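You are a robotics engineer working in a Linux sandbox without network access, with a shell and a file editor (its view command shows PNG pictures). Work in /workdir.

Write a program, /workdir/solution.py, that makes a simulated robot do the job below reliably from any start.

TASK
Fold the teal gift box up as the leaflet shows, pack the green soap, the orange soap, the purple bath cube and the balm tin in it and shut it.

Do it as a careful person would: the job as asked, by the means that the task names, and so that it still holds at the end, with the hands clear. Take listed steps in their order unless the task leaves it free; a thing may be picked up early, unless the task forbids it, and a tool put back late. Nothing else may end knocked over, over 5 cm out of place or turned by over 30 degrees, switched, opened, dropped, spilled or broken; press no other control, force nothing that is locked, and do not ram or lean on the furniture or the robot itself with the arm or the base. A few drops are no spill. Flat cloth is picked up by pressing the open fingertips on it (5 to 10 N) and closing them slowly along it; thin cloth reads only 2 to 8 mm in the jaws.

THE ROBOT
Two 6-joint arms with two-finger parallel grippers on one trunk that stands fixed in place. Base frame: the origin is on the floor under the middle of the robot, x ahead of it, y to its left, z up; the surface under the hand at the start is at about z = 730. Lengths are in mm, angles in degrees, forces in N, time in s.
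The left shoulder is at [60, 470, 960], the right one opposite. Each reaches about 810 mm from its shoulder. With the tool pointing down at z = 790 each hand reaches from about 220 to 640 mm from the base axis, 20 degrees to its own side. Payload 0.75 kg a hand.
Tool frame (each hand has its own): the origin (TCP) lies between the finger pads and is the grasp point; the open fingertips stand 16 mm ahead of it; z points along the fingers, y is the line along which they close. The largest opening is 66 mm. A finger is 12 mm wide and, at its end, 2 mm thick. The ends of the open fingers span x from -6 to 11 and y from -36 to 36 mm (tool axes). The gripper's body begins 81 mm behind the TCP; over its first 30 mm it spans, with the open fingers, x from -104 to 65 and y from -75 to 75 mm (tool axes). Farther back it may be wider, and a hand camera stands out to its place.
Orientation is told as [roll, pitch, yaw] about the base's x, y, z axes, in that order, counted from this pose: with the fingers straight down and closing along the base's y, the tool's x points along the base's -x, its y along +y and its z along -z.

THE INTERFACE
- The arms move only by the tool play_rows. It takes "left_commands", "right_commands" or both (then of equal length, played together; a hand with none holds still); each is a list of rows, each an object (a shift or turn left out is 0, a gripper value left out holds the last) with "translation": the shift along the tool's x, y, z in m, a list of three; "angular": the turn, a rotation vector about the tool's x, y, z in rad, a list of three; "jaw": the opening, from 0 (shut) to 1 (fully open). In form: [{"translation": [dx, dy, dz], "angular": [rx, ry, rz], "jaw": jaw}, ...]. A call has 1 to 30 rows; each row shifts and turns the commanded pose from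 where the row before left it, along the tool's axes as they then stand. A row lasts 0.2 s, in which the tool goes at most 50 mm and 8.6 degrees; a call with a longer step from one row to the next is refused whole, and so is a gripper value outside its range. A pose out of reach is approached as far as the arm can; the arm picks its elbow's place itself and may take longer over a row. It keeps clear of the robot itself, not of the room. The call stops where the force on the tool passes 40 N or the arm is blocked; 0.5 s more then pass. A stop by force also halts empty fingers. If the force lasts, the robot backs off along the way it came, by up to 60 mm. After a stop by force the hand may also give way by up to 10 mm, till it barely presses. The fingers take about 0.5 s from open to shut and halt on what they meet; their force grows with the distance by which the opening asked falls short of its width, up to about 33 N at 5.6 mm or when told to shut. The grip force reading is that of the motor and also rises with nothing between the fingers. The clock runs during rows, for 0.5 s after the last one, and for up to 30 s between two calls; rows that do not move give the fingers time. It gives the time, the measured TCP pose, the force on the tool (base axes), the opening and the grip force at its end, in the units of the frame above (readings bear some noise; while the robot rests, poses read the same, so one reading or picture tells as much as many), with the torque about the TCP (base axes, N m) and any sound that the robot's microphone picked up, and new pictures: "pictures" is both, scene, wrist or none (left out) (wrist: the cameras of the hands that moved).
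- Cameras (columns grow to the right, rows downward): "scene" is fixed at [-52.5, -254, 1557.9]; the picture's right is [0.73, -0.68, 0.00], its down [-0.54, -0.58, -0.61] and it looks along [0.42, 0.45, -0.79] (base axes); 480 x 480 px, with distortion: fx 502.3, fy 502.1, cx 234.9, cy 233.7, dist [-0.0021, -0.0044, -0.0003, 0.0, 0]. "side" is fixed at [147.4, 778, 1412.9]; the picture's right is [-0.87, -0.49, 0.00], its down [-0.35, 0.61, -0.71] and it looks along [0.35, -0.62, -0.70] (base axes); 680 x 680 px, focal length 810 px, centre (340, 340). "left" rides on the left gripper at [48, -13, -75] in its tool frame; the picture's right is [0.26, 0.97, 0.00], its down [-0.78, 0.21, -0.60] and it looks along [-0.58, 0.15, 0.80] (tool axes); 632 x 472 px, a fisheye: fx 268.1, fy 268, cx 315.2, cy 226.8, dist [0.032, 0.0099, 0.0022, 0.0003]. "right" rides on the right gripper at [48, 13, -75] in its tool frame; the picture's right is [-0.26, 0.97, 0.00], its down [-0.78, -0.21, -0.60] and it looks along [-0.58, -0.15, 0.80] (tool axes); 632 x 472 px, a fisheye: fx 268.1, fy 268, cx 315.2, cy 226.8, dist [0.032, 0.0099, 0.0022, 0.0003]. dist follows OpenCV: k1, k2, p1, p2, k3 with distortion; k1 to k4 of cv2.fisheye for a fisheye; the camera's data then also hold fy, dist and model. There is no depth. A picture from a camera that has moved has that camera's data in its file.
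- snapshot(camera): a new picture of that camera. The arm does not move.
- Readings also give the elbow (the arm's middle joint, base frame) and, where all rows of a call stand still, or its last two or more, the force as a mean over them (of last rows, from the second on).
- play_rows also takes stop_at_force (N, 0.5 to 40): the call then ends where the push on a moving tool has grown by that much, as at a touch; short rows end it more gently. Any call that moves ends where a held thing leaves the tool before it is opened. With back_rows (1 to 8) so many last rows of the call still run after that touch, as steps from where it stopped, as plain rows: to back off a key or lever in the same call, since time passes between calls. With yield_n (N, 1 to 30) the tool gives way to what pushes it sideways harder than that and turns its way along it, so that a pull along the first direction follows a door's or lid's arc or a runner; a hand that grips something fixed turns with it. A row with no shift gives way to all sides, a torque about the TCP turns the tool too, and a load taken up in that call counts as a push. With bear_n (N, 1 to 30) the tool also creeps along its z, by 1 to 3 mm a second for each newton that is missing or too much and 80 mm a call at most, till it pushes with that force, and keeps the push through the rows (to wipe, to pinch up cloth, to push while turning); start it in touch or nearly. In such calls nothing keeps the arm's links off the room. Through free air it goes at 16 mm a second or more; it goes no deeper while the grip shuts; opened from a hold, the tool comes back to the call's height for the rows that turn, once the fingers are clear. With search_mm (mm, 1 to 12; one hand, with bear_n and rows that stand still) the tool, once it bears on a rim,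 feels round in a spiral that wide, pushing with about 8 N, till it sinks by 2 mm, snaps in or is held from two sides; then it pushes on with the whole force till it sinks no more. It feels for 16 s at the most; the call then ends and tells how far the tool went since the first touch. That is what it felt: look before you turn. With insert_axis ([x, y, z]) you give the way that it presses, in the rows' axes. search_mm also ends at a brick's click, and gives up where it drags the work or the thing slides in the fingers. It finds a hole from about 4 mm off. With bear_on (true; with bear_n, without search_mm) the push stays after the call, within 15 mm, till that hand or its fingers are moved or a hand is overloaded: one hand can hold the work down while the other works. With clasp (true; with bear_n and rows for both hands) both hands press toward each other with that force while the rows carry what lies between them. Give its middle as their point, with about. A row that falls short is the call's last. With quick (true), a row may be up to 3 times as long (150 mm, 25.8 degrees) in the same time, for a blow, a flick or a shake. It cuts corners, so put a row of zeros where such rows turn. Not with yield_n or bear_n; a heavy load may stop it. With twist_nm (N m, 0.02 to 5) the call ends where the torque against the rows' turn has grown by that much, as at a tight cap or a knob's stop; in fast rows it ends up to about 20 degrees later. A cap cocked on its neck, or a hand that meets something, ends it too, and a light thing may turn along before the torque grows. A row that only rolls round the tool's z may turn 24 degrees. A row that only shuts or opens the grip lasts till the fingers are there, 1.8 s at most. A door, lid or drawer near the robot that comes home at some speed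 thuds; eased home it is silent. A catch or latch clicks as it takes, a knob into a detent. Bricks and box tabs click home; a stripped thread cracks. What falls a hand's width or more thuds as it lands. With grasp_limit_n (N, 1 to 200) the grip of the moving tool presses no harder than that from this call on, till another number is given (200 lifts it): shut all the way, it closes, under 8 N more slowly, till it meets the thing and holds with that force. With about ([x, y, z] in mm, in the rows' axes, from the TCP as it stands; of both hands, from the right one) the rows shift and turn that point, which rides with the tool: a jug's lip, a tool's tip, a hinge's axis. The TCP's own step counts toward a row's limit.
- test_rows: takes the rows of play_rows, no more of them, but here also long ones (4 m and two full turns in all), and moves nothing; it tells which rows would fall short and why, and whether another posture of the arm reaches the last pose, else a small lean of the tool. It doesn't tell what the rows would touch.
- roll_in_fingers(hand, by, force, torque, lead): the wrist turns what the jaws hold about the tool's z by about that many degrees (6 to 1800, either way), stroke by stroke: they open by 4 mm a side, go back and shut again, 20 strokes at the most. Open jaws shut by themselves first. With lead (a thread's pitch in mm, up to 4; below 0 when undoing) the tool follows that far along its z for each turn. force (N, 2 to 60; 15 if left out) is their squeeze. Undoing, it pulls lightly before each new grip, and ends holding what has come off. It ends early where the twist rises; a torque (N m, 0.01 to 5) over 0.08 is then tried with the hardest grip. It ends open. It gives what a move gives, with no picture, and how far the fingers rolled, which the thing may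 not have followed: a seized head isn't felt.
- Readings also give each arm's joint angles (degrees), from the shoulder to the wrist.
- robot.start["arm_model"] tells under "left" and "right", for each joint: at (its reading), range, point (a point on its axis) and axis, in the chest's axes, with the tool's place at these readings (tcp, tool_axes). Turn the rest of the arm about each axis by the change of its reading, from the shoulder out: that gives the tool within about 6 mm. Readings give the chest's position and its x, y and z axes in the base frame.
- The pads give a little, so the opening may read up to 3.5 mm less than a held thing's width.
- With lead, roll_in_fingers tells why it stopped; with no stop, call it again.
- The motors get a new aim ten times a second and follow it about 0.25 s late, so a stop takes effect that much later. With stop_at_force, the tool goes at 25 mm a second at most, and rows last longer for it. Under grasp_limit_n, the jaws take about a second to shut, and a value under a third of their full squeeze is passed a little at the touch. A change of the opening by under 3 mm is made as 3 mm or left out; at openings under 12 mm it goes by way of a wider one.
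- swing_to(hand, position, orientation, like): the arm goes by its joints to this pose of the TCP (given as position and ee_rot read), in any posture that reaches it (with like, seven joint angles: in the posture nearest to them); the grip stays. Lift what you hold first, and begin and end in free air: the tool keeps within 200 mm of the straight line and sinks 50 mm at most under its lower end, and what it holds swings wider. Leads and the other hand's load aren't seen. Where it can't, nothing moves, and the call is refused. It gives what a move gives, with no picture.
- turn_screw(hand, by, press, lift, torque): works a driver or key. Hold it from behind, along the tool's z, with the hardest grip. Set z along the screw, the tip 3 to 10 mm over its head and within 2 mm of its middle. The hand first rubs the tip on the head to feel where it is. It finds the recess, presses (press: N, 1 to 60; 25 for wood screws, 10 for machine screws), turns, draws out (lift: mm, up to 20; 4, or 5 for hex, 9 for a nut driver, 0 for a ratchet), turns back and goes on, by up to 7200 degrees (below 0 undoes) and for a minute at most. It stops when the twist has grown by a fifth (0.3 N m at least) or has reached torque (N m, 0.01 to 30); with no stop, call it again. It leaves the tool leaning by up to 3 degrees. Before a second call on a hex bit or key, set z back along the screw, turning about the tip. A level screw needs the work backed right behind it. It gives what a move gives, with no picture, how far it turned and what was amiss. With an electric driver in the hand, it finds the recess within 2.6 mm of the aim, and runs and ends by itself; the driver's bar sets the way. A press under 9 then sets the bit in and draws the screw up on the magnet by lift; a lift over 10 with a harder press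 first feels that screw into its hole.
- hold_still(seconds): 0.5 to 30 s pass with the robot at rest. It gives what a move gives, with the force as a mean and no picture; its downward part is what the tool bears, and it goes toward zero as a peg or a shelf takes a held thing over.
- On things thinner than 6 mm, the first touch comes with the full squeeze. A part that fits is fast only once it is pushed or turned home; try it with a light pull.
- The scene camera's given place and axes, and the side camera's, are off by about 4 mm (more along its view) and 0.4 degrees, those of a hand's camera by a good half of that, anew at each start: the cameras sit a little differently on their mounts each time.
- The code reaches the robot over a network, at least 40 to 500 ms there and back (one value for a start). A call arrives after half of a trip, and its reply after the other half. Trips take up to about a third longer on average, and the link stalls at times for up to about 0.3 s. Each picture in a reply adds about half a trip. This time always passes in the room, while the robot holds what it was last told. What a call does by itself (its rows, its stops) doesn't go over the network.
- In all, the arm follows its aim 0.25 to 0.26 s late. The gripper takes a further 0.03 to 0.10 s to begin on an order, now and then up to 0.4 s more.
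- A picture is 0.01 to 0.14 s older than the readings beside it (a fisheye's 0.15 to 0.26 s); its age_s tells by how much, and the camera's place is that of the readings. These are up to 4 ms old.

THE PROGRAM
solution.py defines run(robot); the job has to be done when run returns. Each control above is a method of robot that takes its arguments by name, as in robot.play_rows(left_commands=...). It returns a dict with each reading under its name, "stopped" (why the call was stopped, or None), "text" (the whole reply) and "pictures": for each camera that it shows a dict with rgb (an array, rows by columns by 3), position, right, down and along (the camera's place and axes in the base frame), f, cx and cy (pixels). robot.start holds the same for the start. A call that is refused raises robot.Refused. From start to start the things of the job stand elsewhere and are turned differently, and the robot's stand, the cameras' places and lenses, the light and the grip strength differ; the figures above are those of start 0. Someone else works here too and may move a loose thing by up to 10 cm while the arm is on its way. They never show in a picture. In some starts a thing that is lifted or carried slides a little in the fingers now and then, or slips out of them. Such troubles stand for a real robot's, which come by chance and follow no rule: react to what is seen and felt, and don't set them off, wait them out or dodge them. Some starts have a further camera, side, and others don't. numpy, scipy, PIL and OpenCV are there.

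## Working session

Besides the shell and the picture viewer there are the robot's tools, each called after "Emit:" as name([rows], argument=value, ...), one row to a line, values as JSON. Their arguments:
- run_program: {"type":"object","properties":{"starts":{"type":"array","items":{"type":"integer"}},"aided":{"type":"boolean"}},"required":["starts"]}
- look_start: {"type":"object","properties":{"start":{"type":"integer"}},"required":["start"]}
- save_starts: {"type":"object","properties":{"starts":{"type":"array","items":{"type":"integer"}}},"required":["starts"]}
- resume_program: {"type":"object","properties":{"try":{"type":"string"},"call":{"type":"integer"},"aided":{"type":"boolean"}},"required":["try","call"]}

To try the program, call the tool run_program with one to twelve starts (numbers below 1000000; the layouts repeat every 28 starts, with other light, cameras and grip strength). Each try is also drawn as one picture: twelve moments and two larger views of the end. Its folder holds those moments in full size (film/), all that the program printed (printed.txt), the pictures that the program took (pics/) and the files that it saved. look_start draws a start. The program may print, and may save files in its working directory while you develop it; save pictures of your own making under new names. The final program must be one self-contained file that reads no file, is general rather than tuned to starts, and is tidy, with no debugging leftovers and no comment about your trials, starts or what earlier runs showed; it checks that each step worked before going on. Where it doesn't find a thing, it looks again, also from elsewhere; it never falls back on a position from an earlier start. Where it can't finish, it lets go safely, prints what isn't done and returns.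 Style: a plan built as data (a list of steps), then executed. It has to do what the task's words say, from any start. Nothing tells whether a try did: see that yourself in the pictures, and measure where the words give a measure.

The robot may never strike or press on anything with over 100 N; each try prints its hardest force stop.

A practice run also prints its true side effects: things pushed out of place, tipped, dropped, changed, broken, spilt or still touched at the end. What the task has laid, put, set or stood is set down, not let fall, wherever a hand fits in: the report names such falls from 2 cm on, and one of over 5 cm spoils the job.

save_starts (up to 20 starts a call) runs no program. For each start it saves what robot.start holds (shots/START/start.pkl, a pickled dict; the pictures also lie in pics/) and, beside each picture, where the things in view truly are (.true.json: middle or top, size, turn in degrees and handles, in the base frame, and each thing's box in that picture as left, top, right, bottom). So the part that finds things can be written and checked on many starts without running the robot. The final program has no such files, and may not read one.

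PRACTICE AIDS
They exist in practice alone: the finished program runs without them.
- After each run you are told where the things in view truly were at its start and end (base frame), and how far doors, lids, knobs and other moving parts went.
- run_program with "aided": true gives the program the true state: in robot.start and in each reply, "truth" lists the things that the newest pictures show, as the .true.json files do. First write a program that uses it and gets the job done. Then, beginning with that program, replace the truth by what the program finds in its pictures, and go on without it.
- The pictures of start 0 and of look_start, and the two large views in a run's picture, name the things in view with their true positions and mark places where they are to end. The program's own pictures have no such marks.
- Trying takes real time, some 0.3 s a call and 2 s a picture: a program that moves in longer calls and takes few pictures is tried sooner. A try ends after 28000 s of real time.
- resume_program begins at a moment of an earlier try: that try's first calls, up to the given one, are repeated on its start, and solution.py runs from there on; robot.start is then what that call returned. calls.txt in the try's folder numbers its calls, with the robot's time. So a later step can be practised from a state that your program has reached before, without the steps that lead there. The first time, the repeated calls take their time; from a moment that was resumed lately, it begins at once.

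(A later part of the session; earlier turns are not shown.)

Emit:
run_program(starts=[6,7,8,9,10,11,12,14,16,25], aided=true)

```text
start 6: the program crashed; ended at 0 s after 0 calls; force stops 0; side effects: none; picture: runs/051_start6/film.png
truly, at the start (base frame, mm): teal gift box middle [325.0, 149.0, 731.0], turned -97.0 degrees; green soap middle [378.0, -237.0, 747.0], turned -139.0 degrees; teal gift box inside top [327.0, 149.0, 732.0], turned -97.0 degrees; orange soap middle [259.0, -222.0, 747.0], turned -146.0 degrees; purple bath cube middle [309.0, -289.0, 747.0], turned -137.0 degrees; balm tin middle [327.0, -170.0, 747.0], turned -143.0 degrees; teal gift box right side middle [310.0, 32.0, 731.0], turned to -0.0 degrees (shut 90.0, open 0.0); teal gift box right back ear middle [395.0, 21.0, 731.0], turned to 0.0 degrees (shut 90.0, open 0.0); teal gift box back wall middle [411.0, 138.0, 731.0], turned to -0.0 degrees (shut 90.0, open 0.0); teal gift box right front ear middle [224.0, 43.0, 731.0], turned to -0.0 degrees (shut 90.0, open 0.0); teal gift box right lid wing middle [483.0, 20.0, 731.0], turned to 0.0 degrees (shut 90.0, open 0.0); teal gift box front wall middle [239.0, 160.0, 731.0], turned to -0.0 degrees (shut 90.0, open 0.0); teal gift box lid middle [494.0, 127.0, 731.0], turned to -0.0 degrees (shut 90.0, open 0.0); teal gift box wall top middle [210.0, 164.0, 731.0], turned to -0.0 degrees (shut 90.0, open 0.0); teal gift box inner wall middle [182.0, 167.0, 731.0], turned to -0.0 degrees (shut 90.0, open 0.0); teal gift box left side middle [341.0, 266.0, 731.0], turned to -0.0 degrees (shut 90.0, open 0.0)
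truly, at the end (base frame, mm): teal gift box middle [325.0, 149.0, 731.0], turned -97.0 degrees; green soap middle [378.0, -237.0, 747.0], turned -139.0 degrees; teal gift box inside top [327.0, 149.0, 732.0], turned -97.0 degrees; orange soap middle [259.0, -222.0, 747.0], turned -146.0 degrees; purple bath cube middle [309.0, -289.0, 747.0], turned -137.0 degrees; balm tin middle [327.0, -170.0, 747.0], turned -143.0 degrees; teal gift box right side middle [310.0, 32.0, 731.0], turned to -0.0 degrees (shut 90.0, open 0.0); teal gift box right back ear middle [395.0, 21.0, 731.0], turned to 0.0 degrees (shut 90.0, open 0.0); teal gift box back wall middle [411.0, 138.0, 731.0], turned to -0.0 degrees (shut 90.0, open 0.0); teal gift box right front ear middle [224.0, 43.0, 731.0], turned to -0.0 degrees (shut 90.0, open 0.0); teal gift box right lid wing middle [483.0, 20.0, 731.0], turned to 0.0 degrees (shut 90.0, open 0.0); teal gift box front wall middle [239.0, 160.0, 731.0], turned to -0.0 degrees (shut 90.0, open 0.0); teal gift box lid middle [494.0, 127.0, 731.0], turned to -0.0 degrees (shut 90.0, open 0.0); teal gift box wall top middle [210.0, 164.0, 731.0], turned to -0.0 degrees (shut 90.0, open 0.0); teal gift box inner wall middle [182.0, 167.0, 731.0], turned to -0.0 degrees (shut 90.0, open 0.0); teal gift box left side middle [341.0, 266.0, 731.0], turned to -0.0 degrees (shut 90.0, open 0.0)
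truly, parts that move: teal gift box right side turns from 90 (shut) to 0 (open) degrees: -0 at the start, -0 to -0 on the way, -0 at the end; teal gift box right back ear turns from 90 (shut) to 0 (open) degrees: 0 at the start, 0 to 0 on the way, 0 at the end; teal gift box back wall turns from 90 (shut) to 0 (open) degrees: -0 at the start, -0 to -0 on the way, -0 at the end; teal gift box right front ear turns from 90 (shut) to 0 (open) degrees: -0 at the start, -0 to -0 on the way, -0 at the end; teal gift box right lid wing turns from 90 (shut) to 0 (open) degrees: 0 at the start, 0 to 0 on the way, 0 at the end; teal gift box front wall turns from 90 (shut) to 0 (open) degrees: -0 at the start, -0 to -0 on the way, -0 at the end; teal gift box lid turns from 90 (shut) to 0 (open) degrees: -0 at the start, -0 to -0 on the way, -0 at the end; teal gift box wall top turns from 90 (shut) to 0 (open) degrees: -0 at the start, -0 to -0 on the way, -0 at the end

         ~~~~~~~^^^^^^^^^^^^^^^^^^^^^^^^^^^^^^^^^^^^^^^^^^^^^^^^^^^^^^^^^^^^^^^^^^^^^^^^^^^^^^^^^^^^^^^^^^^^^^^^^^^^^^^^^^^^^^^^
  File "solution.py", line 1988, in execute
    finished = carry_out(rig, *step)
  File "solution.py", line 1973, in carry_out
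    stroke(rig, *arguments)
    ~~~~~~^^^^^^^^^^^^^^^^^
  File "solution.py", line 2097, in wrapped
    rig.step = number; rig.save(); rig.dump(); rig.note('##', name, '|', rig.believed())
                       ~~~~~~~~^^
  File "solution.py", line 2087, in save
    pickle.dump({k: v for k, v in s.__dict__.items() if k not in ('robot', 'seen', 'trace', 'shot')}, open(f'state_{s.calls}.pkl', 'wb'))
    ~~~~~~~~~~~^^^^^^^^^^^^^^^^^^^^^^^^^^^^^^^^^^^^^^^^^^^^^^^^^^^^^^^^^^^^^^^^^^^^^^^^^^^^^^^^^^^^^^^^^^^^^^^^^^^^^^^^^^^^^^^^^^^^^^^^^^
_pickle.PicklingError: Can't pickle <class '<run_path>.Picture'>: import of module '<run_path>' failed

Traceback (most recent call last):
  File "solution.py", line 2105, in run
    finally: g.note('## end', g.believed()); g.step = UNTIL or g.step; g.save(); g.dump()
                                                                       ~~~~~~^^
  File "solution.py", line 2087, in save
    pickle.dump({k: v for k, v in s.__dict__.items() if k not in ('robot', 'seen', 'trace', 'shot')}, open(f'state_{s.calls}.pkl', 'wb'))
    ~~~~~~~~~~~^^^^^^^^^^^^^^^^^^^^^^^^^^^^^^^^^^^^^^^^^^^^^^^^^^^^^^^^^^^^^^^^^^^^^^^^^^^^^^^^^^^^^^^^^^^^^^^^^^^^^^^^^^^^^^^^^^^^^^^^^^
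_pickle.PicklingError: Can't pickle <class '<run_path>.Picture'>: import of module '<run_path>' failed

start 7: the program crashed; ended at 0 s after 0 calls; force stops 0; side effects: none; picture: runs/051_start7/film.png
truly, at the start (base frame, mm): teal gift box middle [418.0, 128.0, 731.0], turned -15.0 degrees; green soap middle [402.0, -349.0, 747.0], turned 126.0 degrees; teal gift box inside top [419.0, 130.0, 732.0], turned -15.0 degrees; orange soap middle [428.0, -232.0, 747.0], turned 119.0 degrees; purple bath cube middle [357.0, -276.0, 747.0], turned 128.0 degrees; balm tin middle [473.0, -305.0, 747.0], turned 122.0 degrees; bamboo soap board middle [415.0, -291.0, 734.0], turned 122.0 degrees; teal gift box left front ear middle [283.0, 74.0, 731.0], turned to -0.0 degrees (shut 90.0, open 0.0); teal gift box wall top middle [389.0, 16.0, 731.0], turned to 0.0 degrees (shut 90.0, open 0.0); teal gift box inner wall middle [382.0, -12.0, 731.0], turned to 0.0 degrees (shut 90.0, open 0.0); teal gift box front wall middle [396.0, 44.0, 731.0], turned to -0.0 degrees (shut 90.0, open 0.0); teal gift box left side middle [304.0, 158.0, 731.0], turned to -0.0 degrees (shut 90.0, open 0.0); teal gift box left back ear middle [326.0, 241.0, 731.0], turned to 0.0 degrees (shut 90.0, open 0.0); teal gift box right front ear middle [510.0, 15.0, 731.0], turned to -0.0 degrees (shut 90.0, open 0.0); teal gift box back wall middle [440.0, 212.0, 731.0], turned to -0.0 degrees (shut 90.0, open 0.0); teal gift box right side middle [533.0, 99.0, 731.0], turned to -0.0 degrees (shut 90.0, open 0.0)
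truly, at the end (base frame, mm): teal gift box middle [418.0, 128.0, 731.0], turned -15.0 degrees; green soap middle [402.0, -349.0, 747.0], turned 126.0 degrees; teal gift box inside top [419.0, 130.0, 732.0], turned -15.0 degrees; orange soap middle [428.0, -232.0, 747.0], turned 119.0 degrees; purple bath cube middle [357.0, -276.0, 747.0], turned 128.0 degrees; balm tin middle [473.0, -305.0, 747.0], turned 122.0 degrees; bamboo soap board middle [415.0, -291.0, 734.0], turned 122.0 degrees; teal gift box left front ear middle [283.0, 74.0, 731.0], turned to -0.0 degrees (shut 90.0, open 0.0); teal gift box wall top middle [389.0, 16.0, 731.0], turned to 0.0 degrees (shut 90.0, open 0.0); teal gift box inner wall middle [382.0, -12.0, 731.0], turned to 0.0 degrees (shut 90.0, open 0.0); teal gift box front wall middle [396.0, 44.0, 731.0], turned to -0.0 degrees (shut 90.0, open 0.0); teal gift box left side middle [304.0, 158.0, 731.0], turned to -0.0 degrees (shut 90.0, open 0.0); teal gift box left back ear middle [326.0, 241.0, 731.0], turned to 0.0 degrees (shut 90.0, open 0.0); teal gift box right front ear middle [510.0, 15.0, 731.0], turned to -0.0 degrees (shut 90.0, open 0.0); teal gift box back wall middle [440.0, 212.0, 731.0], turned to -0.0 degrees (shut 90.0, open 0.0); teal gift box right side middle [533.0, 99.0, 731.0], turned to -0.0 degrees (shut 90.0, open 0.0)
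truly, parts that move: teal gift box left front ear turns from 90 (shut) to 0 (open) degrees: -0 at the start, -0 to -0 on the way, -0 at the end; teal gift box wall top turns from 90 (shut) to 0 (open) degrees: 0 at the start, 0 to 0 on the way, 0 at the end; teal gift box inner wall turns from 90 (shut) to 0 (open) degrees: 0 at the start, 0 to 0 on the way, 0 at the end; teal gift box front wall turns from 90 (shut) to 0 (open) degrees: -0 at the start, -0 to -0 on the way, -0 at the end; teal gift box left side turns from 90 (shut) to 0 (open) degrees: -0 at the start, -0 to -0 on the way, -0 at the end; teal gift box left back ear turns from 90 (shut) to 0 (open) degrees: 0 at the start, 0 to 0 on the way, 0 at the end; teal gift box right front ear turns from 90 (shut) to 0 (open) degrees: -0 at the start, -0 to -0 on the way, -0 at the end; teal gift box back wall turns from 90 (shut) to 0 (open) degrees: -0 at the start, -0 to -0 on the way, -0 at the end

         ~~~~~~~^^^^^^^^^^^^^^^^^^^^^^^^^^^^^^^^^^^^^^^^^^^^^^^^^^^^^^^^^^^^^^^^^^^^^^^^^^^^^^^^^^^^^^^^^^^^^^^^^^^^^^^^^^^^^^^^
  File "solution.py", line 1988, in execute
    finished = carry_out(rig, *step)
  File "solution.py", line 1973, in carry_out
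    stroke(rig, *arguments)
    ~~~~~~^^^^^^^^^^^^^^^^^
  File "solution.py", line 2097, in wrapped
    rig.step = number; rig.save(); rig.dump(); rig.note('##', name, '|', rig.believed())
                       ~~~~~~~~^^
  File "solution.py", line 2087, in save
    pickle.dump({k: v for k, v in s.__dict__.items() if k not in ('robot', 'seen', 'trace', 'shot')}, open(f'state_{s.calls}.pkl', 'wb'))
    ~~~~~~~~~~~^^^^^^^^^^^^^^^^^^^^^^^^^^^^^^^^^^^^^^^^^^^^^^^^^^^^^^^^^^^^^^^^^^^^^^^^^^^^^^^^^^^^^^^^^^^^^^^^^^^^^^^^^^^^^^^^^^^^^^^^^^
_pickle.PicklingError: Can't pickle <class '<run_path>.Picture'>: import of module '<run_path>' failed

Traceback (most recent call last):
  File "solution.py", line 2105, in run
    finally: g.note('## end', g.believed()); g.step = UNTIL or g.step; g.save(); g.dump()
                                                                       ~~~~~~^^
  File "solution.py", line 2087, in save
    pickle.dump({k: v for k, v in s.__dict__.items() if k not in ('robot', 'seen', 'trace', 'shot')}, open(f'state_{s.calls}.pkl', 'wb'))
    ~~~~~~~~~~~^^^^^^^^^^^^^^^^^^^^^^^^^^^^^^^^^^^^^^^^^^^^^^^^^^^^^^^^^^^^^^^^^^^^^^^^^^^^^^^^^^^^^^^^^^^^^^^^^^^^^^^^^^^^^^^^^^^^^^^^^^
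_pickle.PicklingError: Can't pickle <class '<run_path>.Picture'>: import of module '<run_path>' failed

start 8: the program crashed; ended at 0 s after 0 calls; force stops 0; side effects: none; picture: runs/051_start8/film.png
truly, at the start (base frame, mm): teal gift box middle [330.0, 149.0, 731.0], turned -102.0 degrees; green soap middle [440.0, -185.0, 747.0], turned 167.0 degrees; teal gift box inside top [331.0, 148.0, 732.0], turned -102.0 degrees; orange soap middle [382.0, -80.0, 747.0], turned 160.0 degrees; purple bath cube middle [358.0, -161.0, 747.0], turned 169.0 degrees; balm tin middle [464.0, -105.0, 747.0], turned 163.0 degrees; teal gift box back wall middle [415.0, 131.0, 731.0], turned to -0.0 degrees (shut 90.0, open 0.0); teal gift box left back ear middle [439.0, 246.0, 731.0], turned to 0.0 degrees (shut 90.0, open 0.0); teal gift box left side middle [355.0, 264.0, 731.0], turned to -0.0 degrees (shut 90.0, open 0.0); bamboo soap board middle [411.0, -133.0, 734.0], turned 163.0 degrees; teal gift box lid middle [496.0, 113.0, 731.0], turned to -0.0 degrees (shut 90.0, open 0.0); teal gift box front wall middle [245.0, 167.0, 731.0], turned to -0.0 degrees (shut 90.0, open 0.0); teal gift box left lid wing middle [522.0, 218.0, 731.0], turned to 0.0 degrees (shut 90.0, open 0.0); teal gift box left front ear middle [270.0, 282.0, 731.0], turned to -0.0 degrees (shut 90.0, open 0.0); teal gift box right back ear middle [390.0, 16.0, 731.0], turned to 0.0 degrees (shut 90.0, open 0.0); teal gift box right side middle [305.0, 33.0, 731.0], turned to -0.0 degrees (shut 90.0, open 0.0)
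truly, at the end (base frame, mm): teal gift box middle [330.0, 149.0, 731.0], turned -102.0 degrees; green soap middle [440.0, -185.0, 747.0], turned 167.0 degrees; teal gift box inside top [331.0, 148.0, 732.0], turned -102.0 degrees; orange soap middle [382.0, -80.0, 747.0], turned 160.0 degrees; purple bath cube middle [358.0, -161.0, 747.0], turned 169.0 degrees; balm tin middle [464.0, -105.0, 747.0], turned 163.0 degrees; teal gift box back wall middle [415.0, 131.0, 731.0], turned to -0.0 degrees (shut 90.0, open 0.0); teal gift box left back ear middle [439.0, 246.0, 731.0], turned to 0.0 degrees (shut 90.0, open 0.0); teal gift box left side middle [355.0, 264.0, 731.0], turned to -0.0 degrees (shut 90.0, open 0.0); bamboo soap board middle [411.0, -133.0, 734.0], turned 163.0 degrees; teal gift box lid middle [496.0, 113.0, 731.0], turned to -0.0 degrees (shut 90.0, open 0.0); teal gift box front wall middle [245.0, 167.0, 731.0], turned to -0.0 degrees (shut 90.0, open 0.0); teal gift box left lid wing middle [522.0, 218.0, 731.0], turned to 0.0 degrees (shut 90.0, open 0.0); teal gift box left front ear middle [270.0, 282.0, 731.0], turned to -0.0 degrees (shut 90.0, open 0.0); teal gift box right back ear middle [390.0, 16.0, 731.0], turned to 0.0 degrees (shut 90.0, open 0.0); teal gift box right side middle [305.0, 33.0, 731.0], turned to -0.0 degrees (shut 90.0, open 0.0)
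truly, parts that move: teal gift box back wall turns from 90 (shut) to 0 (open) degrees: -0 at the start, -0 to -0 on the way, -0 at the end; teal gift box left back ear turns from 90 (shut) to 0 (open) degrees: 0 at the start, 0 to 0 on the way, 0 at the end; teal gift box left side turns from 90 (shut) to 0 (open) degrees: -0 at the start, -0 to -0 on the way, -0 at the end; teal gift box lid turns from 90 (shut) to 0 (open) degrees: -0 at the start, -0 to -0 on the way, -0 at the end; teal gift box front wall turns from 90 (shut) to 0 (open) degrees: -0 at the start, -0 to -0 on the way, -0 at the end; teal gift box left lid wing turns from 90 (shut) to 0 (open) degrees: 0 at the start, 0 to 0 on the way, 0 at the end; teal gift box left front ear turns from 90 (shut) to 0 (open) degrees: -0 at the start, -0 to -0 on the way, -0 at the end; teal gift box right back ear turns from 90 (shut) to 0 (open) degrees: 0 at the start, 0 to 0 on the way, 0 at the end

         ~~~~~~~^^^^^^^^^^^^^^^^^^^^^^^^^^^^^^^^^^^^^^^^^^^^^^^^^^^^^^^^^^^^^^^^^^^^^^^^^^^^^^^^^^^^^^^^^^^^^^^^^^^^^^^^^^^^^^^^
  File "solution.py", line 1988, in execute
    finished = carry_out(rig, *step)
  File "solution.py", line 1973, in carry_out
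    stroke(rig, *arguments)
    ~~~~~~^^^^^^^^^^^^^^^^^
  File "solution.py", line 2097, in wrapped
    rig.step = number; rig.save(); rig.dump(); rig.note('##', name, '|', rig.believed())
                       ~~~~~~~~^^
  File "solution.py", line 2087, in save
    pickle.dump({k: v for k, v in s.__dict__.items() if k not in ('robot', 'seen', 'trace', 'shot')}, open(f'state_{s.calls}.pkl', 'wb'))
    ~~~~~~~~~~~^^^^^^^^^^^^^^^^^^^^^^^^^^^^^^^^^^^^^^^^^^^^^^^^^^^^^^^^^^^^^^^^^^^^^^^^^^^^^^^^^^^^^^^^^^^^^^^^^^^^^^^^^^^^^^^^^^^^^^^^^^
_pickle.PicklingError: Can't pickle <class '<run_path>.Picture'>: import of module '<run_path>' failed

Traceback (most recent call last):
  File "solution.py", line 2105, in run
    finally: g.note('## end', g.believed()); g.step = UNTIL or g.step; g.save(); g.dump()
                                                                       ~~~~~~^^
  File "solution.py", line 2087, in save
    pickle.dump({k: v for k, v in s.__dict__.items() if k not in ('robot', 'seen', 'trace', 'shot')}, open(f'state_{s.calls}.pkl', 'wb'))
    ~~~~~~~~~~~^^^^^^^^^^^^^^^^^^^^^^^^^^^^^^^^^^^^^^^^^^^^^^^^^^^^^^^^^^^^^^^^^^^^^^^^^^^^^^^^^^^^^^^^^^^^^^^^^^^^^^^^^^^^^^^^^^^^^^^^^^
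_pickle.PicklingError: Can't pickle <class '<run_path>.Picture'>: import of module '<run_path>' failed

start 9: the program crashed; ended at 0 s after 0 calls; force stops 0; side effects: none; picture: runs/051_start9/film.png
truly, at the start (base frame, mm): teal gift box middle [341.0, 120.0, 731.0], turned -109.0 degrees; green soap middle [403.0, -244.0, 747.0], turned 92.0 degrees; teal gift box inside top [342.0, 120.0, 732.0], turned -109.0 degrees; orange soap middle [490.0, -161.0, 747.0], turned 85.0 degrees; purple bath cube middle [406.0, -158.0, 747.0], turned 94.0 degrees; balm tin middle [487.0, -247.0, 747.0], turned 88.0 degrees; teal gift box back wall middle [423.0, 91.0, 731.0], turned to -0.0 degrees (shut 90.0, open 0.0); teal gift box right side middle [302.0, 8.0, 731.0], turned to -0.0 degrees (shut 90.0, open 0.0); teal gift box front wall middle [259.0, 149.0, 731.0], turned to -0.0 degrees (shut 90.0, open 0.0); teal gift box right back ear middle [383.0, -20.0, 731.0], turned to 0.0 degrees (shut 90.0, open 0.0); bamboo soap board middle [447.0, -203.0, 734.0], turned 88.0 degrees; teal gift box right front ear middle [221.0, 37.0, 731.0], turned to -0.0 degrees (shut 90.0, open 0.0); teal gift box wall top middle [232.0, 158.0, 731.0], turned to -0.0 degrees (shut 90.0, open 0.0); teal gift box left side middle [380.0, 231.0, 731.0], turned to -0.0 degrees (shut 90.0, open 0.0); teal gift box lid middle [501.0, 64.0, 731.0], turned to -0.0 degrees (shut 90.0, open 0.0); teal gift box inner wall middle [204.0, 168.0, 731.0], turned to -0.0 degrees (shut 90.0, open 0.0)
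truly, at the end (base frame, mm): teal gift box middle [341.0, 120.0, 731.0], turned -109.0 degrees; green soap middle [403.0, -244.0, 747.0], turned 92.0 degrees; teal gift box inside top [342.0, 120.0, 732.0], turned -109.0 degrees; orange soap middle [490.0, -161.0, 747.0], turned 85.0 degrees; purple bath cube middle [406.0, -158.0, 747.0], turned 94.0 degrees; balm tin middle [487.0, -247.0, 747.0], turned 88.0 degrees; teal gift box back wall middle [423.0, 91.0, 731.0], turned to -0.0 degrees (shut 90.0, open 0.0); teal gift box right side middle [302.0, 8.0, 731.0], turned to -0.0 degrees (shut 90.0, open 0.0); teal gift box front wall middle [259.0, 149.0, 731.0], turned to -0.0 degrees (shut 90.0, open 0.0); teal gift box right back ear middle [383.0, -20.0, 731.0], turned to 0.0 degrees (shut 90.0, open 0.0); bamboo soap board middle [447.0, -203.0, 734.0], turned 88.0 degrees; teal gift box right front ear middle [221.0, 37.0, 731.0], turned to -0.0 degrees (shut 90.0, open 0.0); teal gift box wall top middle [232.0, 158.0, 731.0], turned to -0.0 degrees (shut 90.0, open 0.0); teal gift box left side middle [380.0, 231.0, 731.0], turned to -0.0 degrees (shut 90.0, open 0.0); teal gift box lid middle [501.0, 64.0, 731.0], turned to -0.0 degrees (shut 90.0, open 0.0); teal gift box inner wall middle [204.0, 168.0, 731.0], turned to -0.0 degrees (shut 90.0, open 0.0)
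truly, parts that move: teal gift box back wall turns from 90 (shut) to 0 (open) degrees: -0 at the start, -0 to -0 on the way, -0 at the end; teal gift box right side turns from 90 (shut) to 0 (open) degrees: -0 at the start, -0 to -0 on the way, -0 at the end; teal gift box front wall turns from 90 (shut) to 0 (open) degrees: -0 at the start, -0 to -0 on the way, -0 at the end; teal gift box right back ear turns from 90 (shut) to 0 (open) degrees: 0 at the start, 0 to 0 on the way, 0 at the end; teal gift box right front ear turns from 90 (shut) to 0 (open) degrees: -0 at the start, -0 to -0 on the way, -0 at the end; teal gift box wall top turns from 90 (shut) to 0 (open) degrees: -0 at the start, -0 to -0 on the way, -0 at the end; teal gift box left side turns from 90 (shut) to 0 (open) degrees: -0 at the start, -0 to -0 on the way, -0 at the end; teal gift box lid turns from 90 (shut) to 0 (open) degrees: -0 at the start, -0 to -0 on the way, -0 at the end

         ~~~~~~~^^^^^^^^^^^^^^^^^^^^^^^^^^^^^^^^^^^^^^^^^^^^^^^^^^^^^^^^^^^^^^^^^^^^^^^^^^^^^^^^^^^^^^^^^^^^^^^^^^^^^^^^^^^^^^^^
  File "solution.py", line 1988, in execute
    finished = carry_out(rig, *step)
  File "solution.py", line 1973, in carry_out
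    stroke(rig, *arguments)
    ~~~~~~^^^^^^^^^^^^^^^^^
  File "solution.py", line 2097, in wrapped
    rig.step = number; rig.save(); rig.dump(); rig.note('##', name, '|', rig.believed())
                       ~~~~~~~~^^
  File "solution.py", line 2087, in save
    pickle.dump({k: v for k, v in s.__dict__.items() if k not in ('robot', 'seen', 'trace', 'shot')}, open(f'state_{s.calls}.pkl', 'wb'))
    ~~~~~~~~~~~^^^^^^^^^^^^^^^^^^^^^^^^^^^^^^^^^^^^^^^^^^^^^^^^^^^^^^^^^^^^^^^^^^^^^^^^^^^^^^^^^^^^^^^^^^^^^^^^^^^^^^^^^^^^^^^^^^^^^^^^^^
_pickle.PicklingError: Can't pickle <class '<run_path>.Picture'>: import of module '<run_path>' failed

Traceback (most recent call last):
  File "solution.py", line 2105, in run
    finally: g.note('## end', g.believed()); g.step = UNTIL or g.step; g.save(); g.dump()
                                                                       ~~~~~~^^
  File "solution.py", line 2087, in save
    pickle.dump({k: v for k, v in s.__dict__.items() if k not in ('robot', 'seen', 'trace', 'shot')}, open(f'state_{s.calls}.pkl', 'wb'))
    ~~~~~~~~~~~^^^^^^^^^^^^^^^^^^^^^^^^^^^^^^^^^^^^^^^^^^^^^^^^^^^^^^^^^^^^^^^^^^^^^^^^^^^^^^^^^^^^^^^^^^^^^^^^^^^^^^^^^^^^^^^^^^^^^^^^^^
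_pickle.PicklingError: Can't pickle <class '<run_path>.Picture'>: import of module '<run_path>' failed

start 10: the program crashed; ended at 0 s after 0 calls; force stops 0; side effects: none; picture: runs/051_start10/film.png
truly, at the start (base frame, mm): teal gift box middle [433.0, 150.0, 731.0], turned 178.0 degrees; green soap middle [415.0, -200.0, 747.0], turned -35.0 degrees; teal gift box inside top [432.0, 149.0, 732.0], turned 178.0 degrees; orange soap middle [430.0, -320.0, 747.0], turned -42.0 degrees; purple bath cube middle [482.0, -254.0, 747.0], turned -33.0 degrees; balm tin middle [363.0, -266.0, 747.0], turned -39.0 degrees; bamboo soap board middle [422.0, -260.0, 734.0], turned -39.0 degrees; teal gift box right back ear middle [312.0, 68.0, 731.0], turned to 0.0 degrees (shut 90.0, open 0.0); teal gift box right lid wing middle [319.0, -19.0, 731.0], turned to 0.0 degrees (shut 90.0, open 0.0); teal gift box right side middle [315.0, 154.0, 731.0], turned to -0.0 degrees (shut 90.0, open 0.0); teal gift box lid flap middle [424.0, -98.0, 731.0], turned to -0.0 degrees (shut 90.0, open 0.0); teal gift box back wall middle [430.0, 63.0, 731.0], turned to -0.0 degrees (shut 90.0, open 0.0); teal gift box lid middle [427.0, -19.0, 731.0], turned to -0.0 degrees (shut 90.0, open 0.0); teal gift box right front ear middle [318.0, 241.0, 731.0], turned to -0.0 degrees (shut 90.0, open 0.0); teal gift box front wall middle [435.0, 237.0, 731.0], turned to -0.0 degrees (shut 90.0, open 0.0); teal gift box left lid wing middle [534.0, -26.0, 731.0], turned to 0.0 degrees (shut 90.0, open 0.0)
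truly, at the end (base frame, mm): teal gift box middle [433.0, 150.0, 731.0], turned 178.0 degrees; green soap middle [415.0, -200.0, 747.0], turned -35.0 degrees; teal gift box inside top [432.0, 149.0, 732.0], turned 178.0 degrees; orange soap middle [430.0, -320.0, 747.0], turned -42.0 degrees; purple bath cube middle [482.0, -254.0, 747.0], turned -33.0 degrees; balm tin middle [363.0, -266.0, 747.0], turned -39.0 degrees; bamboo soap board middle [422.0, -260.0, 734.0], turned -39.0 degrees; teal gift box right back ear middle [312.0, 68.0, 731.0], turned to 0.0 degrees (shut 90.0, open 0.0); teal gift box right lid wing middle [319.0, -19.0, 731.0], turned to 0.0 degrees (shut 90.0, open 0.0); teal gift box right side middle [315.0, 154.0, 731.0], turned to -0.0 degrees (shut 90.0, open 0.0); teal gift box lid flap middle [424.0, -98.0, 731.0], turned to -0.0 degrees (shut 90.0, open 0.0); teal gift box back wall middle [430.0, 63.0, 731.0], turned to -0.0 degrees (shut 90.0, open 0.0); teal gift box lid middle [427.0, -19.0, 731.0], turned to -0.0 degrees (shut 90.0, open 0.0); teal gift box right front ear middle [318.0, 241.0, 731.0], turned to -0.0 degrees (shut 90.0, open 0.0); teal gift box front wall middle [435.0, 237.0, 731.0], turned to -0.0 degrees (shut 90.0, open 0.0); teal gift box left lid wing middle [534.0, -26.0, 731.0], turned to 0.0 degrees (shut 90.0, open 0.0)
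truly, parts that move: teal gift box right back ear turns from 90 (shut) to 0 (open) degrees: 0 at the start, 0 to 0 on the way, 0 at the end; teal gift box right lid wing turns from 90 (shut) to 0 (open) degrees: 0 at the start, 0 to 0 on the way, 0 at the end; teal gift box right side turns from 90 (shut) to 0 (open) degrees: -0 at the start, -0 to -0 on the way, -0 at the end; teal gift box lid flap turns from 90 (shut) to 0 (open) degrees: -0 at the start, -0 to -0 on the way, -0 at the end; teal gift box back wall turns from 90 (shut) to 0 (open) degrees: -0 at the start, -0 to -0 on the way, -0 at the end; teal gift box lid turns from 90 (shut) to 0 (open) degrees: -0 at the start, -0 to -0 on the way, -0 at the end; teal gift box right front ear turns from 90 (shut) to 0 (open) degrees: -0 at the start, -0 to -0 on the way, -0 at the end; teal gift box front wall turns from 90 (shut) to 0 (open) degrees: -0 at the start, -0 to -0 on the way, -0 at the end

         ~~~~~~~^^^^^^^^^^^^^^^^^^^^^^^^^^^^^^^^^^^^^^^^^^^^^^^^^^^^^^^^^^^^^^^^^^^^^^^^^^^^^^^^^^^^^^^^^^^^^^^^^^^^^^^^^^^^^^^^
  File "solution.py", line 1988, in execute
    finished = carry_out(rig, *step)
  File "solution.py", line 1973, in carry_out
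    stroke(rig, *arguments)
    ~~~~~~^^^^^^^^^^^^^^^^^
  File "solution.py", line 2097, in wrapped
    rig.step = number; rig.save(); rig.dump(); rig.note('##', name, '|', rig.believed())
                       ~~~~~~~~^^
  File "solution.py", line 2087, in save
    pickle.dump({k: v for k, v in s.__dict__.items() if k not in ('robot', 'seen', 'trace', 'shot')}, open(f'state_{s.calls}.pkl', 'wb'))
    ~~~~~~~~~~~^^^^^^^^^^^^^^^^^^^^^^^^^^^^^^^^^^^^^^^^^^^^^^^^^^^^^^^^^^^^^^^^^^^^^^^^^^^^^^^^^^^^^^^^^^^^^^^^^^^^^^^^^^^^^^^^^^^^^^^^^^
_pickle.PicklingError: Can't pickle <class '<run_path>.Picture'>: import of module '<run_path>' failed

Traceback (most recent call last):
  File "solution.py", line 2105, in run
    finally: g.note('## end', g.believed()); g.step = UNTIL or g.step; g.save(); g.dump()
                                                                       ~~~~~~^^
  File "solution.py", line 2087, in save
    pickle.dump({k: v for k, v in s.__dict__.items() if k not in ('robot', 'seen', 'trace', 'shot')}, open(f'state_{s.calls}.pkl', 'wb'))
    ~~~~~~~~~~~^^^^^^^^^^^^^^^^^^^^^^^^^^^^^^^^^^^^^^^^^^^^^^^^^^^^^^^^^^^^^^^^^^^^^^^^^^^^^^^^^^^^^^^^^^^^^^^^^^^^^^^^^^^^^^^^^^^^^^^^^^
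_pickle.PicklingError: Can't pickle <class '<run_path>.Picture'>: import of module '<run_path>' failed

start 11: the program crashed; ended at 0 s after 0 calls; force stops 0; side effects: none; picture: runs/051_start11/film.png
truly, at the start (base frame, mm): teal gift box middle [409.0, 167.0, 731.0], turned -56.0 degrees; green soap middle [559.0, -174.0, 747.0], turned -132.0 degrees; teal gift box inside top [410.0, 168.0, 732.0], turned -56.0 degrees; orange soap middle [438.0, -174.0, 747.0], turned -139.0 degrees; purple bath cube middle [497.0, -234.0, 747.0], turned -130.0 degrees; balm tin middle [500.0, -114.0, 747.0], turned -136.0 degrees; teal gift box front wall middle [337.0, 119.0, 731.0], turned to -0.0 degrees (shut 90.0, open 0.0); teal gift box wall top middle [312.0, 102.0, 731.0], turned to -0.0 degrees (shut 90.0, open 0.0); teal gift box back wall middle [481.0, 215.0, 731.0], turned to -0.0 degrees (shut 90.0, open 0.0); teal gift box right side middle [474.0, 69.0, 731.0], turned to -0.0 degrees (shut 90.0, open 0.0); teal gift box inner wall middle [288.0, 86.0, 731.0], turned to -0.0 degrees (shut 90.0, open 0.0); teal gift box left side middle [343.0, 265.0, 731.0], turned to -0.0 degrees (shut 90.0, open 0.0); teal gift box right front ear middle [402.0, 21.0, 731.0], turned to -0.0 degrees (shut 90.0, open 0.0); teal gift box left front ear middle [271.0, 217.0, 731.0], turned to -0.0 degrees (shut 90.0, open 0.0); teal gift box right back ear middle [546.0, 117.0, 731.0], turned to 0.0 degrees (shut 90.0, open 0.0); teal gift box left back ear middle [415.0, 313.0, 731.0], turned to 0.0 degrees (shut 90.0, open 0.0)
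truly, at the end (base frame, mm): teal gift box middle [409.0, 167.0, 731.0], turned -56.0 degrees; green soap middle [559.0, -174.0, 747.0], turned -132.0 degrees; teal gift box inside top [410.0, 168.0, 732.0], turned -56.0 degrees; orange soap middle [438.0, -174.0, 747.0], turned -139.0 degrees; purple bath cube middle [497.0, -234.0, 747.0], turned -130.0 degrees; balm tin middle [500.0, -114.0, 747.0], turned -136.0 degrees; teal gift box front wall middle [337.0, 119.0, 731.0], turned to -0.0 degrees (shut 90.0, open 0.0); teal gift box wall top middle [312.0, 102.0, 731.0], turned to -0.0 degrees (shut 90.0, open 0.0); teal gift box back wall middle [481.0, 215.0, 731.0], turned to -0.0 degrees (shut 90.0, open 0.0); teal gift box right side middle [474.0, 69.0, 731.0], turned to -0.0 degrees (shut 90.0, open 0.0); teal gift box inner wall middle [288.0, 86.0, 731.0], turned to -0.0 degrees (shut 90.0, open 0.0); teal gift box left side middle [343.0, 265.0, 731.0], turned to -0.0 degrees (shut 90.0, open 0.0); teal gift box right front ear middle [402.0, 21.0, 731.0], turned to -0.0 degrees (shut 90.0, open 0.0); teal gift box left front ear middle [271.0, 217.0, 731.0], turned to -0.0 degrees (shut 90.0, open 0.0); teal gift box right back ear middle [546.0, 117.0, 731.0], turned to 0.0 degrees (shut 90.0, open 0.0); teal gift box left back ear middle [415.0, 313.0, 731.0], turned to 0.0 degrees (shut 90.0, open 0.0)
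truly, parts that move: teal gift box front wall turns from 90 (shut) to 0 (open) degrees: -0 at the start, -0 to -0 on the way, -0 at the end; teal gift box wall top turns from 90 (shut) to 0 (open) degrees: -0 at the start, -0 to -0 on the way, -0 at the end; teal gift box back wall turns from 90 (shut) to 0 (open) degrees: -0 at the start, -0 to -0 on the way, -0 at the end; teal gift box right side turns from 90 (shut) to 0 (open) degrees: -0 at the start, -0 to -0 on the way, -0 at the end; teal gift box inner wall turns from 90 (shut) to 0 (open) degrees: -0 at the start, -0 to -0 on the way, -0 at the end; teal gift box left side turns from 90 (shut) to 0 (open) degrees: -0 at the start, -0 to -0 on the way, -0 at the end; teal gift box right front ear turns from 90 (shut) to 0 (open) degrees: -0 at the start, -0 to -0 on the way, -0 at the end; teal gift box left front ear turns from 90 (shut) to 0 (open) degrees: -0 at the start, -0 to -0 on the way, -0 at the end

         ~~~~~~~^^^^^^^^^^^^^^^^^^^^^^^^^^^^^^^^^^^^^^^^^^^^^^^^^^^^^^^^^^^^^^^^^^^^^^^^^^^^^^^^^^^^^^^^^^^^^^^^^^^^^^^^^^^^^^^^
  File "solution.py", line 1988, in execute
    finished = carry_out(rig, *step)
  File "solution.py", line 1973, in carry_out
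    stroke(rig, *arguments)
    ~~~~~~^^^^^^^^^^^^^^^^^
  File "solution.py", line 2097, in wrapped
    rig.step = number; rig.save(); rig.dump(); rig.note('##', name, '|', rig.believed())
                       ~~~~~~~~^^
  File "solution.py", line 2087, in save
    pickle.dump({k: v for k, v in s.__dict__.items() if k not in ('robot', 'seen', 'trace', 'shot')}, open(f'state_{s.calls}.pkl', 'wb'))
    ~~~~~~~~~~~^^^^^^^^^^^^^^^^^^^^^^^^^^^^^^^^^^^^^^^^^^^^^^^^^^^^^^^^^^^^^^^^^^^^^^^^^^^^^^^^^^^^^^^^^^^^^^^^^^^^^^^^^^^^^^^^^^^^^^^^^^
_pickle.PicklingError: Can't pickle <class '<run_path>.Picture'>: import of module '<run_path>' failed

Traceback (most recent call last):
  File "solution.py", line 2105, in run
    finally: g.note('## end', g.believed()); g.step = UNTIL or g.step; g.save(); g.dump()
                                                                       ~~~~~~^^
  File "solution.py", line 2087, in save
    pickle.dump({k: v for k, v in s.__dict__.items() if k not in ('robot', 'seen', 'trace', 'shot')}, open(f'state_{s.calls}.pkl', 'wb'))
    ~~~~~~~~~~~^^^^^^^^^^^^^^^^^^^^^^^^^^^^^^^^^^^^^^^^^^^^^^^^^^^^^^^^^^^^^^^^^^^^^^^^^^^^^^^^^^^^^^^^^^^^^^^^^^^^^^^^^^^^^^^^^^^^^^^^^^
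_pickle.PicklingError: Can't pickle <class '<run_path>.Picture'>: import of module '<run_path>' failed

start 12: the program crashed; ended at 0 s after 0 calls; force stops 0; side effects: none; picture: runs/051_start12/film.png
truly, at the start (base frame, mm): teal gift box middle [371.0, 151.0, 731.0], turned -45.0 degrees; green soap middle [442.0, -280.0, 747.0], turned -167.0 degrees; teal gift box inside top [372.0, 152.0, 732.0], turned -45.0 degrees; orange soap middle [344.0, -211.0, 747.0], turned -174.0 degrees; purple bath cube middle [357.0, -294.0, 747.0], turned -165.0 degrees; balm tin middle [429.0, -197.0, 747.0], turned -171.0 degrees; bamboo soap board middle [393.0, -245.0, 734.0], turned -171.0 degrees; teal gift box inner wall middle [268.0, 49.0, 731.0], turned to 0.0 degrees (shut 90.0, open 0.0); teal gift box wall top middle [289.0, 69.0, 731.0], turned to 0.0 degrees (shut 90.0, open 0.0); teal gift box front wall middle [310.0, 90.0, 731.0], turned to -0.0 degrees (shut 90.0, open 0.0); teal gift box right front ear middle [393.0, 6.0, 731.0], turned to -0.0 degrees (shut 90.0, open 0.0); teal gift box left front ear middle [227.0, 174.0, 731.0], turned to -0.0 degrees (shut 90.0, open 0.0); teal gift box right side middle [454.0, 67.0, 731.0], turned to -0.0 degrees (shut 90.0, open 0.0); teal gift box left side middle [288.0, 235.0, 731.0], turned to -0.0 degrees (shut 90.0, open 0.0); teal gift box back wall middle [433.0, 212.0, 731.0], turned to -0.0 degrees (shut 90.0, open 0.0); teal gift box right back ear middle [515.0, 128.0, 731.0], turned to 0.0 degrees (shut 90.0, open 0.0)
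truly, at the end (base frame, mm): teal gift box middle [371.0, 151.0, 731.0], turned -45.0 degrees; green soap middle [442.0, -280.0, 747.0], turned -167.0 degrees; teal gift box inside top [372.0, 152.0, 732.0], turned -45.0 degrees; orange soap middle [344.0, -211.0, 747.0], turned -174.0 degrees; purple bath cube middle [357.0, -294.0, 747.0], turned -165.0 degrees; balm tin middle [429.0, -197.0, 747.0], turned -171.0 degrees; bamboo soap board middle [393.0, -245.0, 734.0], turned -171.0 degrees; teal gift box inner wall middle [268.0, 49.0, 731.0], turned to 0.0 degrees (shut 90.0, open 0.0); teal gift box wall top middle [289.0, 69.0, 731.0], turned to 0.0 degrees (shut 90.0, open 0.0); teal gift box front wall middle [310.0, 90.0, 731.0], turned to -0.0 degrees (shut 90.0, open 0.0); teal gift box right front ear middle [393.0, 6.0, 731.0], turned to -0.0 degrees (shut 90.0, open 0.0); teal gift box left front ear middle [227.0, 174.0, 731.0], turned to -0.0 degrees (shut 90.0, open 0.0); teal gift box right side middle [454.0, 67.0, 731.0], turned to -0.0 degrees (shut 90.0, open 0.0); teal gift box left side middle [288.0, 235.0, 731.0], turned to -0.0 degrees (shut 90.0, open 0.0); teal gift box back wall middle [433.0, 212.0, 731.0], turned to -0.0 degrees (shut 90.0, open 0.0); teal gift box right back ear middle [515.0, 128.0, 731.0], turned to 0.0 degrees (shut 90.0, open 0.0)
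truly, parts that move: teal gift box inner wall turns from 90 (shut) to 0 (open) degrees: 0 at the start, 0 to 0 on the way, 0 at the end; teal gift box wall top turns from 90 (shut) to 0 (open) degrees: 0 at the start, 0 to 0 on the way, 0 at the end; teal gift box front wall turns from 90 (shut) to 0 (open) degrees: -0 at the start, -0 to -0 on the way, -0 at the end; teal gift box right front ear turns from 90 (shut) to 0 (open) degrees: -0 at the start, -0 to -0 on the way, -0 at the end; teal gift box left front ear turns from 90 (shut) to 0 (open) degrees: -0 at the start, -0 to -0 on the way, -0 at the end; teal gift box right side turns from 90 (shut) to 0 (open) degrees: -0 at the start, -0 to -0 on the way, -0 at the end; teal gift box left side turns from 90 (shut) to 0 (open) degrees: -0 at the start, -0 to -0 on the way, -0 at the end; teal gift box back wall turns from 90 (shut) to 0 (open) degrees: -0 at the start, -0 to -0 on the way, -0 at the end

         ~~~~~~~^^^^^^^^^^^^^^^^^^^^^^^^^^^^^^^^^^^^^^^^^^^^^^^^^^^^^^^^^^^^^^^^^^^^^^^^^^^^^^^^^^^^^^^^^^^^^^^^^^^^^^^^^^^^^^^^
  File "solution.py", line 1988, in execute
    finished = carry_out(rig, *step)
  File "solution.py", line 1973, in carry_out
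    stroke(rig, *arguments)
    ~~~~~~^^^^^^^^^^^^^^^^^
  File "solution.py", line 2097, in wrapped
    rig.step = number; rig.save(); rig.dump(); rig.note('##', name, '|', rig.believed())
                       ~~~~~~~~^^
  File "solution.py", line 2087, in save
    pickle.dump({k: v for k, v in s.__dict__.items() if k not in ('robot', 'seen', 'trace', 'shot')}, open(f'state_{s.calls}.pkl', 'wb'))
    ~~~~~~~~~~~^^^^^^^^^^^^^^^^^^^^^^^^^^^^^^^^^^^^^^^^^^^^^^^^^^^^^^^^^^^^^^^^^^^^^^^^^^^^^^^^^^^^^^^^^^^^^^^^^^^^^^^^^^^^^^^^^^^^^^^^^^
_pickle.PicklingError: Can't pickle <class '<run_path>.Picture'>: import of module '<run_path>' failed

Traceback (most recent call last):
  File "solution.py", line 2105, in run
    finally: g.note('## end', g.believed()); g.step = UNTIL or g.step; g.save(); g.dump()
                                                                       ~~~~~~^^
  File "solution.py", line 2087, in save
    pickle.dump({k: v for k, v in s.__dict__.items() if k not in ('robot', 'seen', 'trace', 'shot')}, open(f'state_{s.calls}.pkl', 'wb'))
    ~~~~~~~~~~~^^^^^^^^^^^^^^^^^^^^^^^^^^^^^^^^^^^^^^^^^^^^^^^^^^^^^^^^^^^^^^^^^^^^^^^^^^^^^^^^^^^^^^^^^^^^^^^^^^^^^^^^^^^^^^^^^^^^^^^^^^
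_pickle.PicklingError: Can't pickle <class '<run_path>.Picture'>: import of module '<run_path>' failed

start 14: the program crashed; ended at 0 s after 0 calls; force stops 0; side effects: none; picture: runs/051_start14/film.png
truly, at the start (base frame, mm): teal gift box middle [367.0, 320.0, 731.0], turned -107.0 degrees; green soap middle [360.0, -62.0, 747.0], turned 18.0 degrees; teal gift box inside top [368.0, 320.0, 732.0], turned -107.0 degrees; orange soap middle [463.0, -123.0, 747.0], turned 11.0 degrees; purple bath cube middle [443.0, -41.0, 747.0], turned 20.0 degrees; balm tin middle [380.0, -143.0, 747.0], turned 14.0 degrees; bamboo soap board middle [412.0, -92.0, 734.0], turned 14.0 degrees; teal gift box right side middle [333.0, 207.0, 731.0], turned to -0.0 degrees (shut 90.0, open 0.0); teal gift box right back ear middle [416.0, 183.0, 731.0], turned to 0.0 degrees (shut 90.0, open 0.0); teal gift box right front ear middle [250.0, 232.0, 731.0], turned to -0.0 degrees (shut 90.0, open 0.0); teal gift box right lid wing middle [502.0, 168.0, 731.0], turned to 0.0 degrees (shut 90.0, open 0.0); teal gift box back wall middle [450.0, 295.0, 731.0], turned to -0.0 degrees (shut 90.0, open 0.0); teal gift box front wall middle [284.0, 345.0, 731.0], turned to -0.0 degrees (shut 90.0, open 0.0); teal gift box wall top middle [256.0, 354.0, 731.0], turned to -0.0 degrees (shut 90.0, open 0.0); teal gift box inner wall middle [228.0, 362.0, 731.0], turned to -0.0 degrees (shut 90.0, open 0.0); teal gift box lid middle [530.0, 271.0, 731.0], turned to -0.0 degrees (shut 90.0, open 0.0)
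truly, at the end (base frame, mm): teal gift box middle [367.0, 320.0, 731.0], turned -107.0 degrees; green soap middle [360.0, -62.0, 747.0], turned 18.0 degrees; teal gift box inside top [368.0, 320.0, 732.0], turned -107.0 degrees; orange soap middle [463.0, -123.0, 747.0], turned 11.0 degrees; purple bath cube middle [443.0, -41.0, 747.0], turned 20.0 degrees; balm tin middle [380.0, -143.0, 747.0], turned 14.0 degrees; bamboo soap board middle [412.0, -92.0, 734.0], turned 14.0 degrees; teal gift box right side middle [333.0, 207.0, 731.0], turned to -0.0 degrees (shut 90.0, open 0.0); teal gift box right back ear middle [416.0, 183.0, 731.0], turned to 0.0 degrees (shut 90.0, open 0.0); teal gift box right front ear middle [250.0, 232.0, 731.0], turned to -0.0 degrees (shut 90.0, open 0.0); teal gift box right lid wing middle [502.0, 168.0, 731.0], turned to 0.0 degrees (shut 90.0, open 0.0); teal gift box back wall middle [450.0, 295.0, 731.0], turned to -0.0 degrees (shut 90.0, open 0.0); teal gift box front wall middle [284.0, 345.0, 731.0], turned to -0.0 degrees (shut 90.0, open 0.0); teal gift box wall top middle [256.0, 354.0, 731.0], turned to -0.0 degrees (shut 90.0, open 0.0); teal gift box inner wall middle [228.0, 362.0, 731.0], turned to -0.0 degrees (shut 90.0, open 0.0); teal gift box lid middle [530.0, 271.0, 731.0], turned to -0.0 degrees (shut 90.0, open 0.0)
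truly, parts that move: teal gift box right side turns from 90 (shut) to 0 (open) degrees: -0 at the start, -0 to -0 on the way, -0 at the end; teal gift box right back ear turns from 90 (shut) to 0 (open) degrees: 0 at the start, 0 to 0 on the way, 0 at the end; teal gift box right front ear turns from 90 (shut) to 0 (open) degrees: -0 at the start, -0 to -0 on the way, -0 at the end; teal gift box right lid wing turns from 90 (shut) to 0 (open) degrees: 0 at the start, 0 to 0 on the way, 0 at the end; teal gift box back wall turns from 90 (shut) to 0 (open) degrees: -0 at the start, -0 to -0 on the way, -0 at the end; teal gift box front wall turns from 90 (shut) to 0 (open) degrees: -0 at the start, -0 to -0 on the way, -0 at the end; teal gift box wall top turns from 90 (shut) to 0 (open) degrees: -0 at the start, -0 to -0 on the way, -0 at the end; teal gift box inner wall turns from 90 (shut) to 0 (open) degrees: -0 at the start, -0 to -0 on the way, -0 at the end

         ~~~~~~~^^^^^^^^^^^^^^^^^^^^^^^^^^^^^^^^^^^^^^^^^^^^^^^^^^^^^^^^^^^^^^^^^^^^^^^^^^^^^^^^^^^^^^^^^^^^^^^^^^^^^^^^^^^^^^^^
  File "solution.py", line 1988, in execute
    finished = carry_out(rig, *step)
  File "solution.py", line 1973, in carry_out
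    stroke(rig, *arguments)
    ~~~~~~^^^^^^^^^^^^^^^^^
  File "solution.py", line 2097, in wrapped
    rig.step = number; rig.save(); rig.dump(); rig.note('##', name, '|', rig.believed())
                       ~~~~~~~~^^
  File "solution.py", line 2087, in save
    pickle.dump({k: v for k, v in s.__dict__.items() if k not in ('robot', 'seen', 'trace', 'shot')}, open(f'state_{s.calls}.pkl', 'wb'))
    ~~~~~~~~~~~^^^^^^^^^^^^^^^^^^^^^^^^^^^^^^^^^^^^^^^^^^^^^^^^^^^^^^^^^^^^^^^^^^^^^^^^^^^^^^^^^^^^^^^^^^^^^^^^^^^^^^^^^^^^^^^^^^^^^^^^^^
_pickle.PicklingError: Can't pickle <class '<run_path>.Picture'>: import of module '<run_path>' failed

Traceback (most recent call last):
  File "solution.py", line 2105, in run
    finally: g.note('## end', g.believed()); g.step = UNTIL or g.step; g.save(); g.dump()
                                                                       ~~~~~~^^
  File "solution.py", line 2087, in save
    pickle.dump({k: v for k, v in s.__dict__.items() if k not in ('robot', 'seen', 'trace', 'shot')}, open(f'state_{s.calls}.pkl', 'wb'))
    ~~~~~~~~~~~^^^^^^^^^^^^^^^^^^^^^^^^^^^^^^^^^^^^^^^^^^^^^^^^^^^^^^^^^^^^^^^^^^^^^^^^^^^^^^^^^^^^^^^^^^^^^^^^^^^^^^^^^^^^^^^^^^^^^^^^^^
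_pickle.PicklingError: Can't pickle <class '<run_path>.Picture'>: import of module '<run_path>' failed

start 16: the program crashed; ended at 0 s after 0 calls; force stops 0; side effects: none; picture: runs/051_start16/film.png
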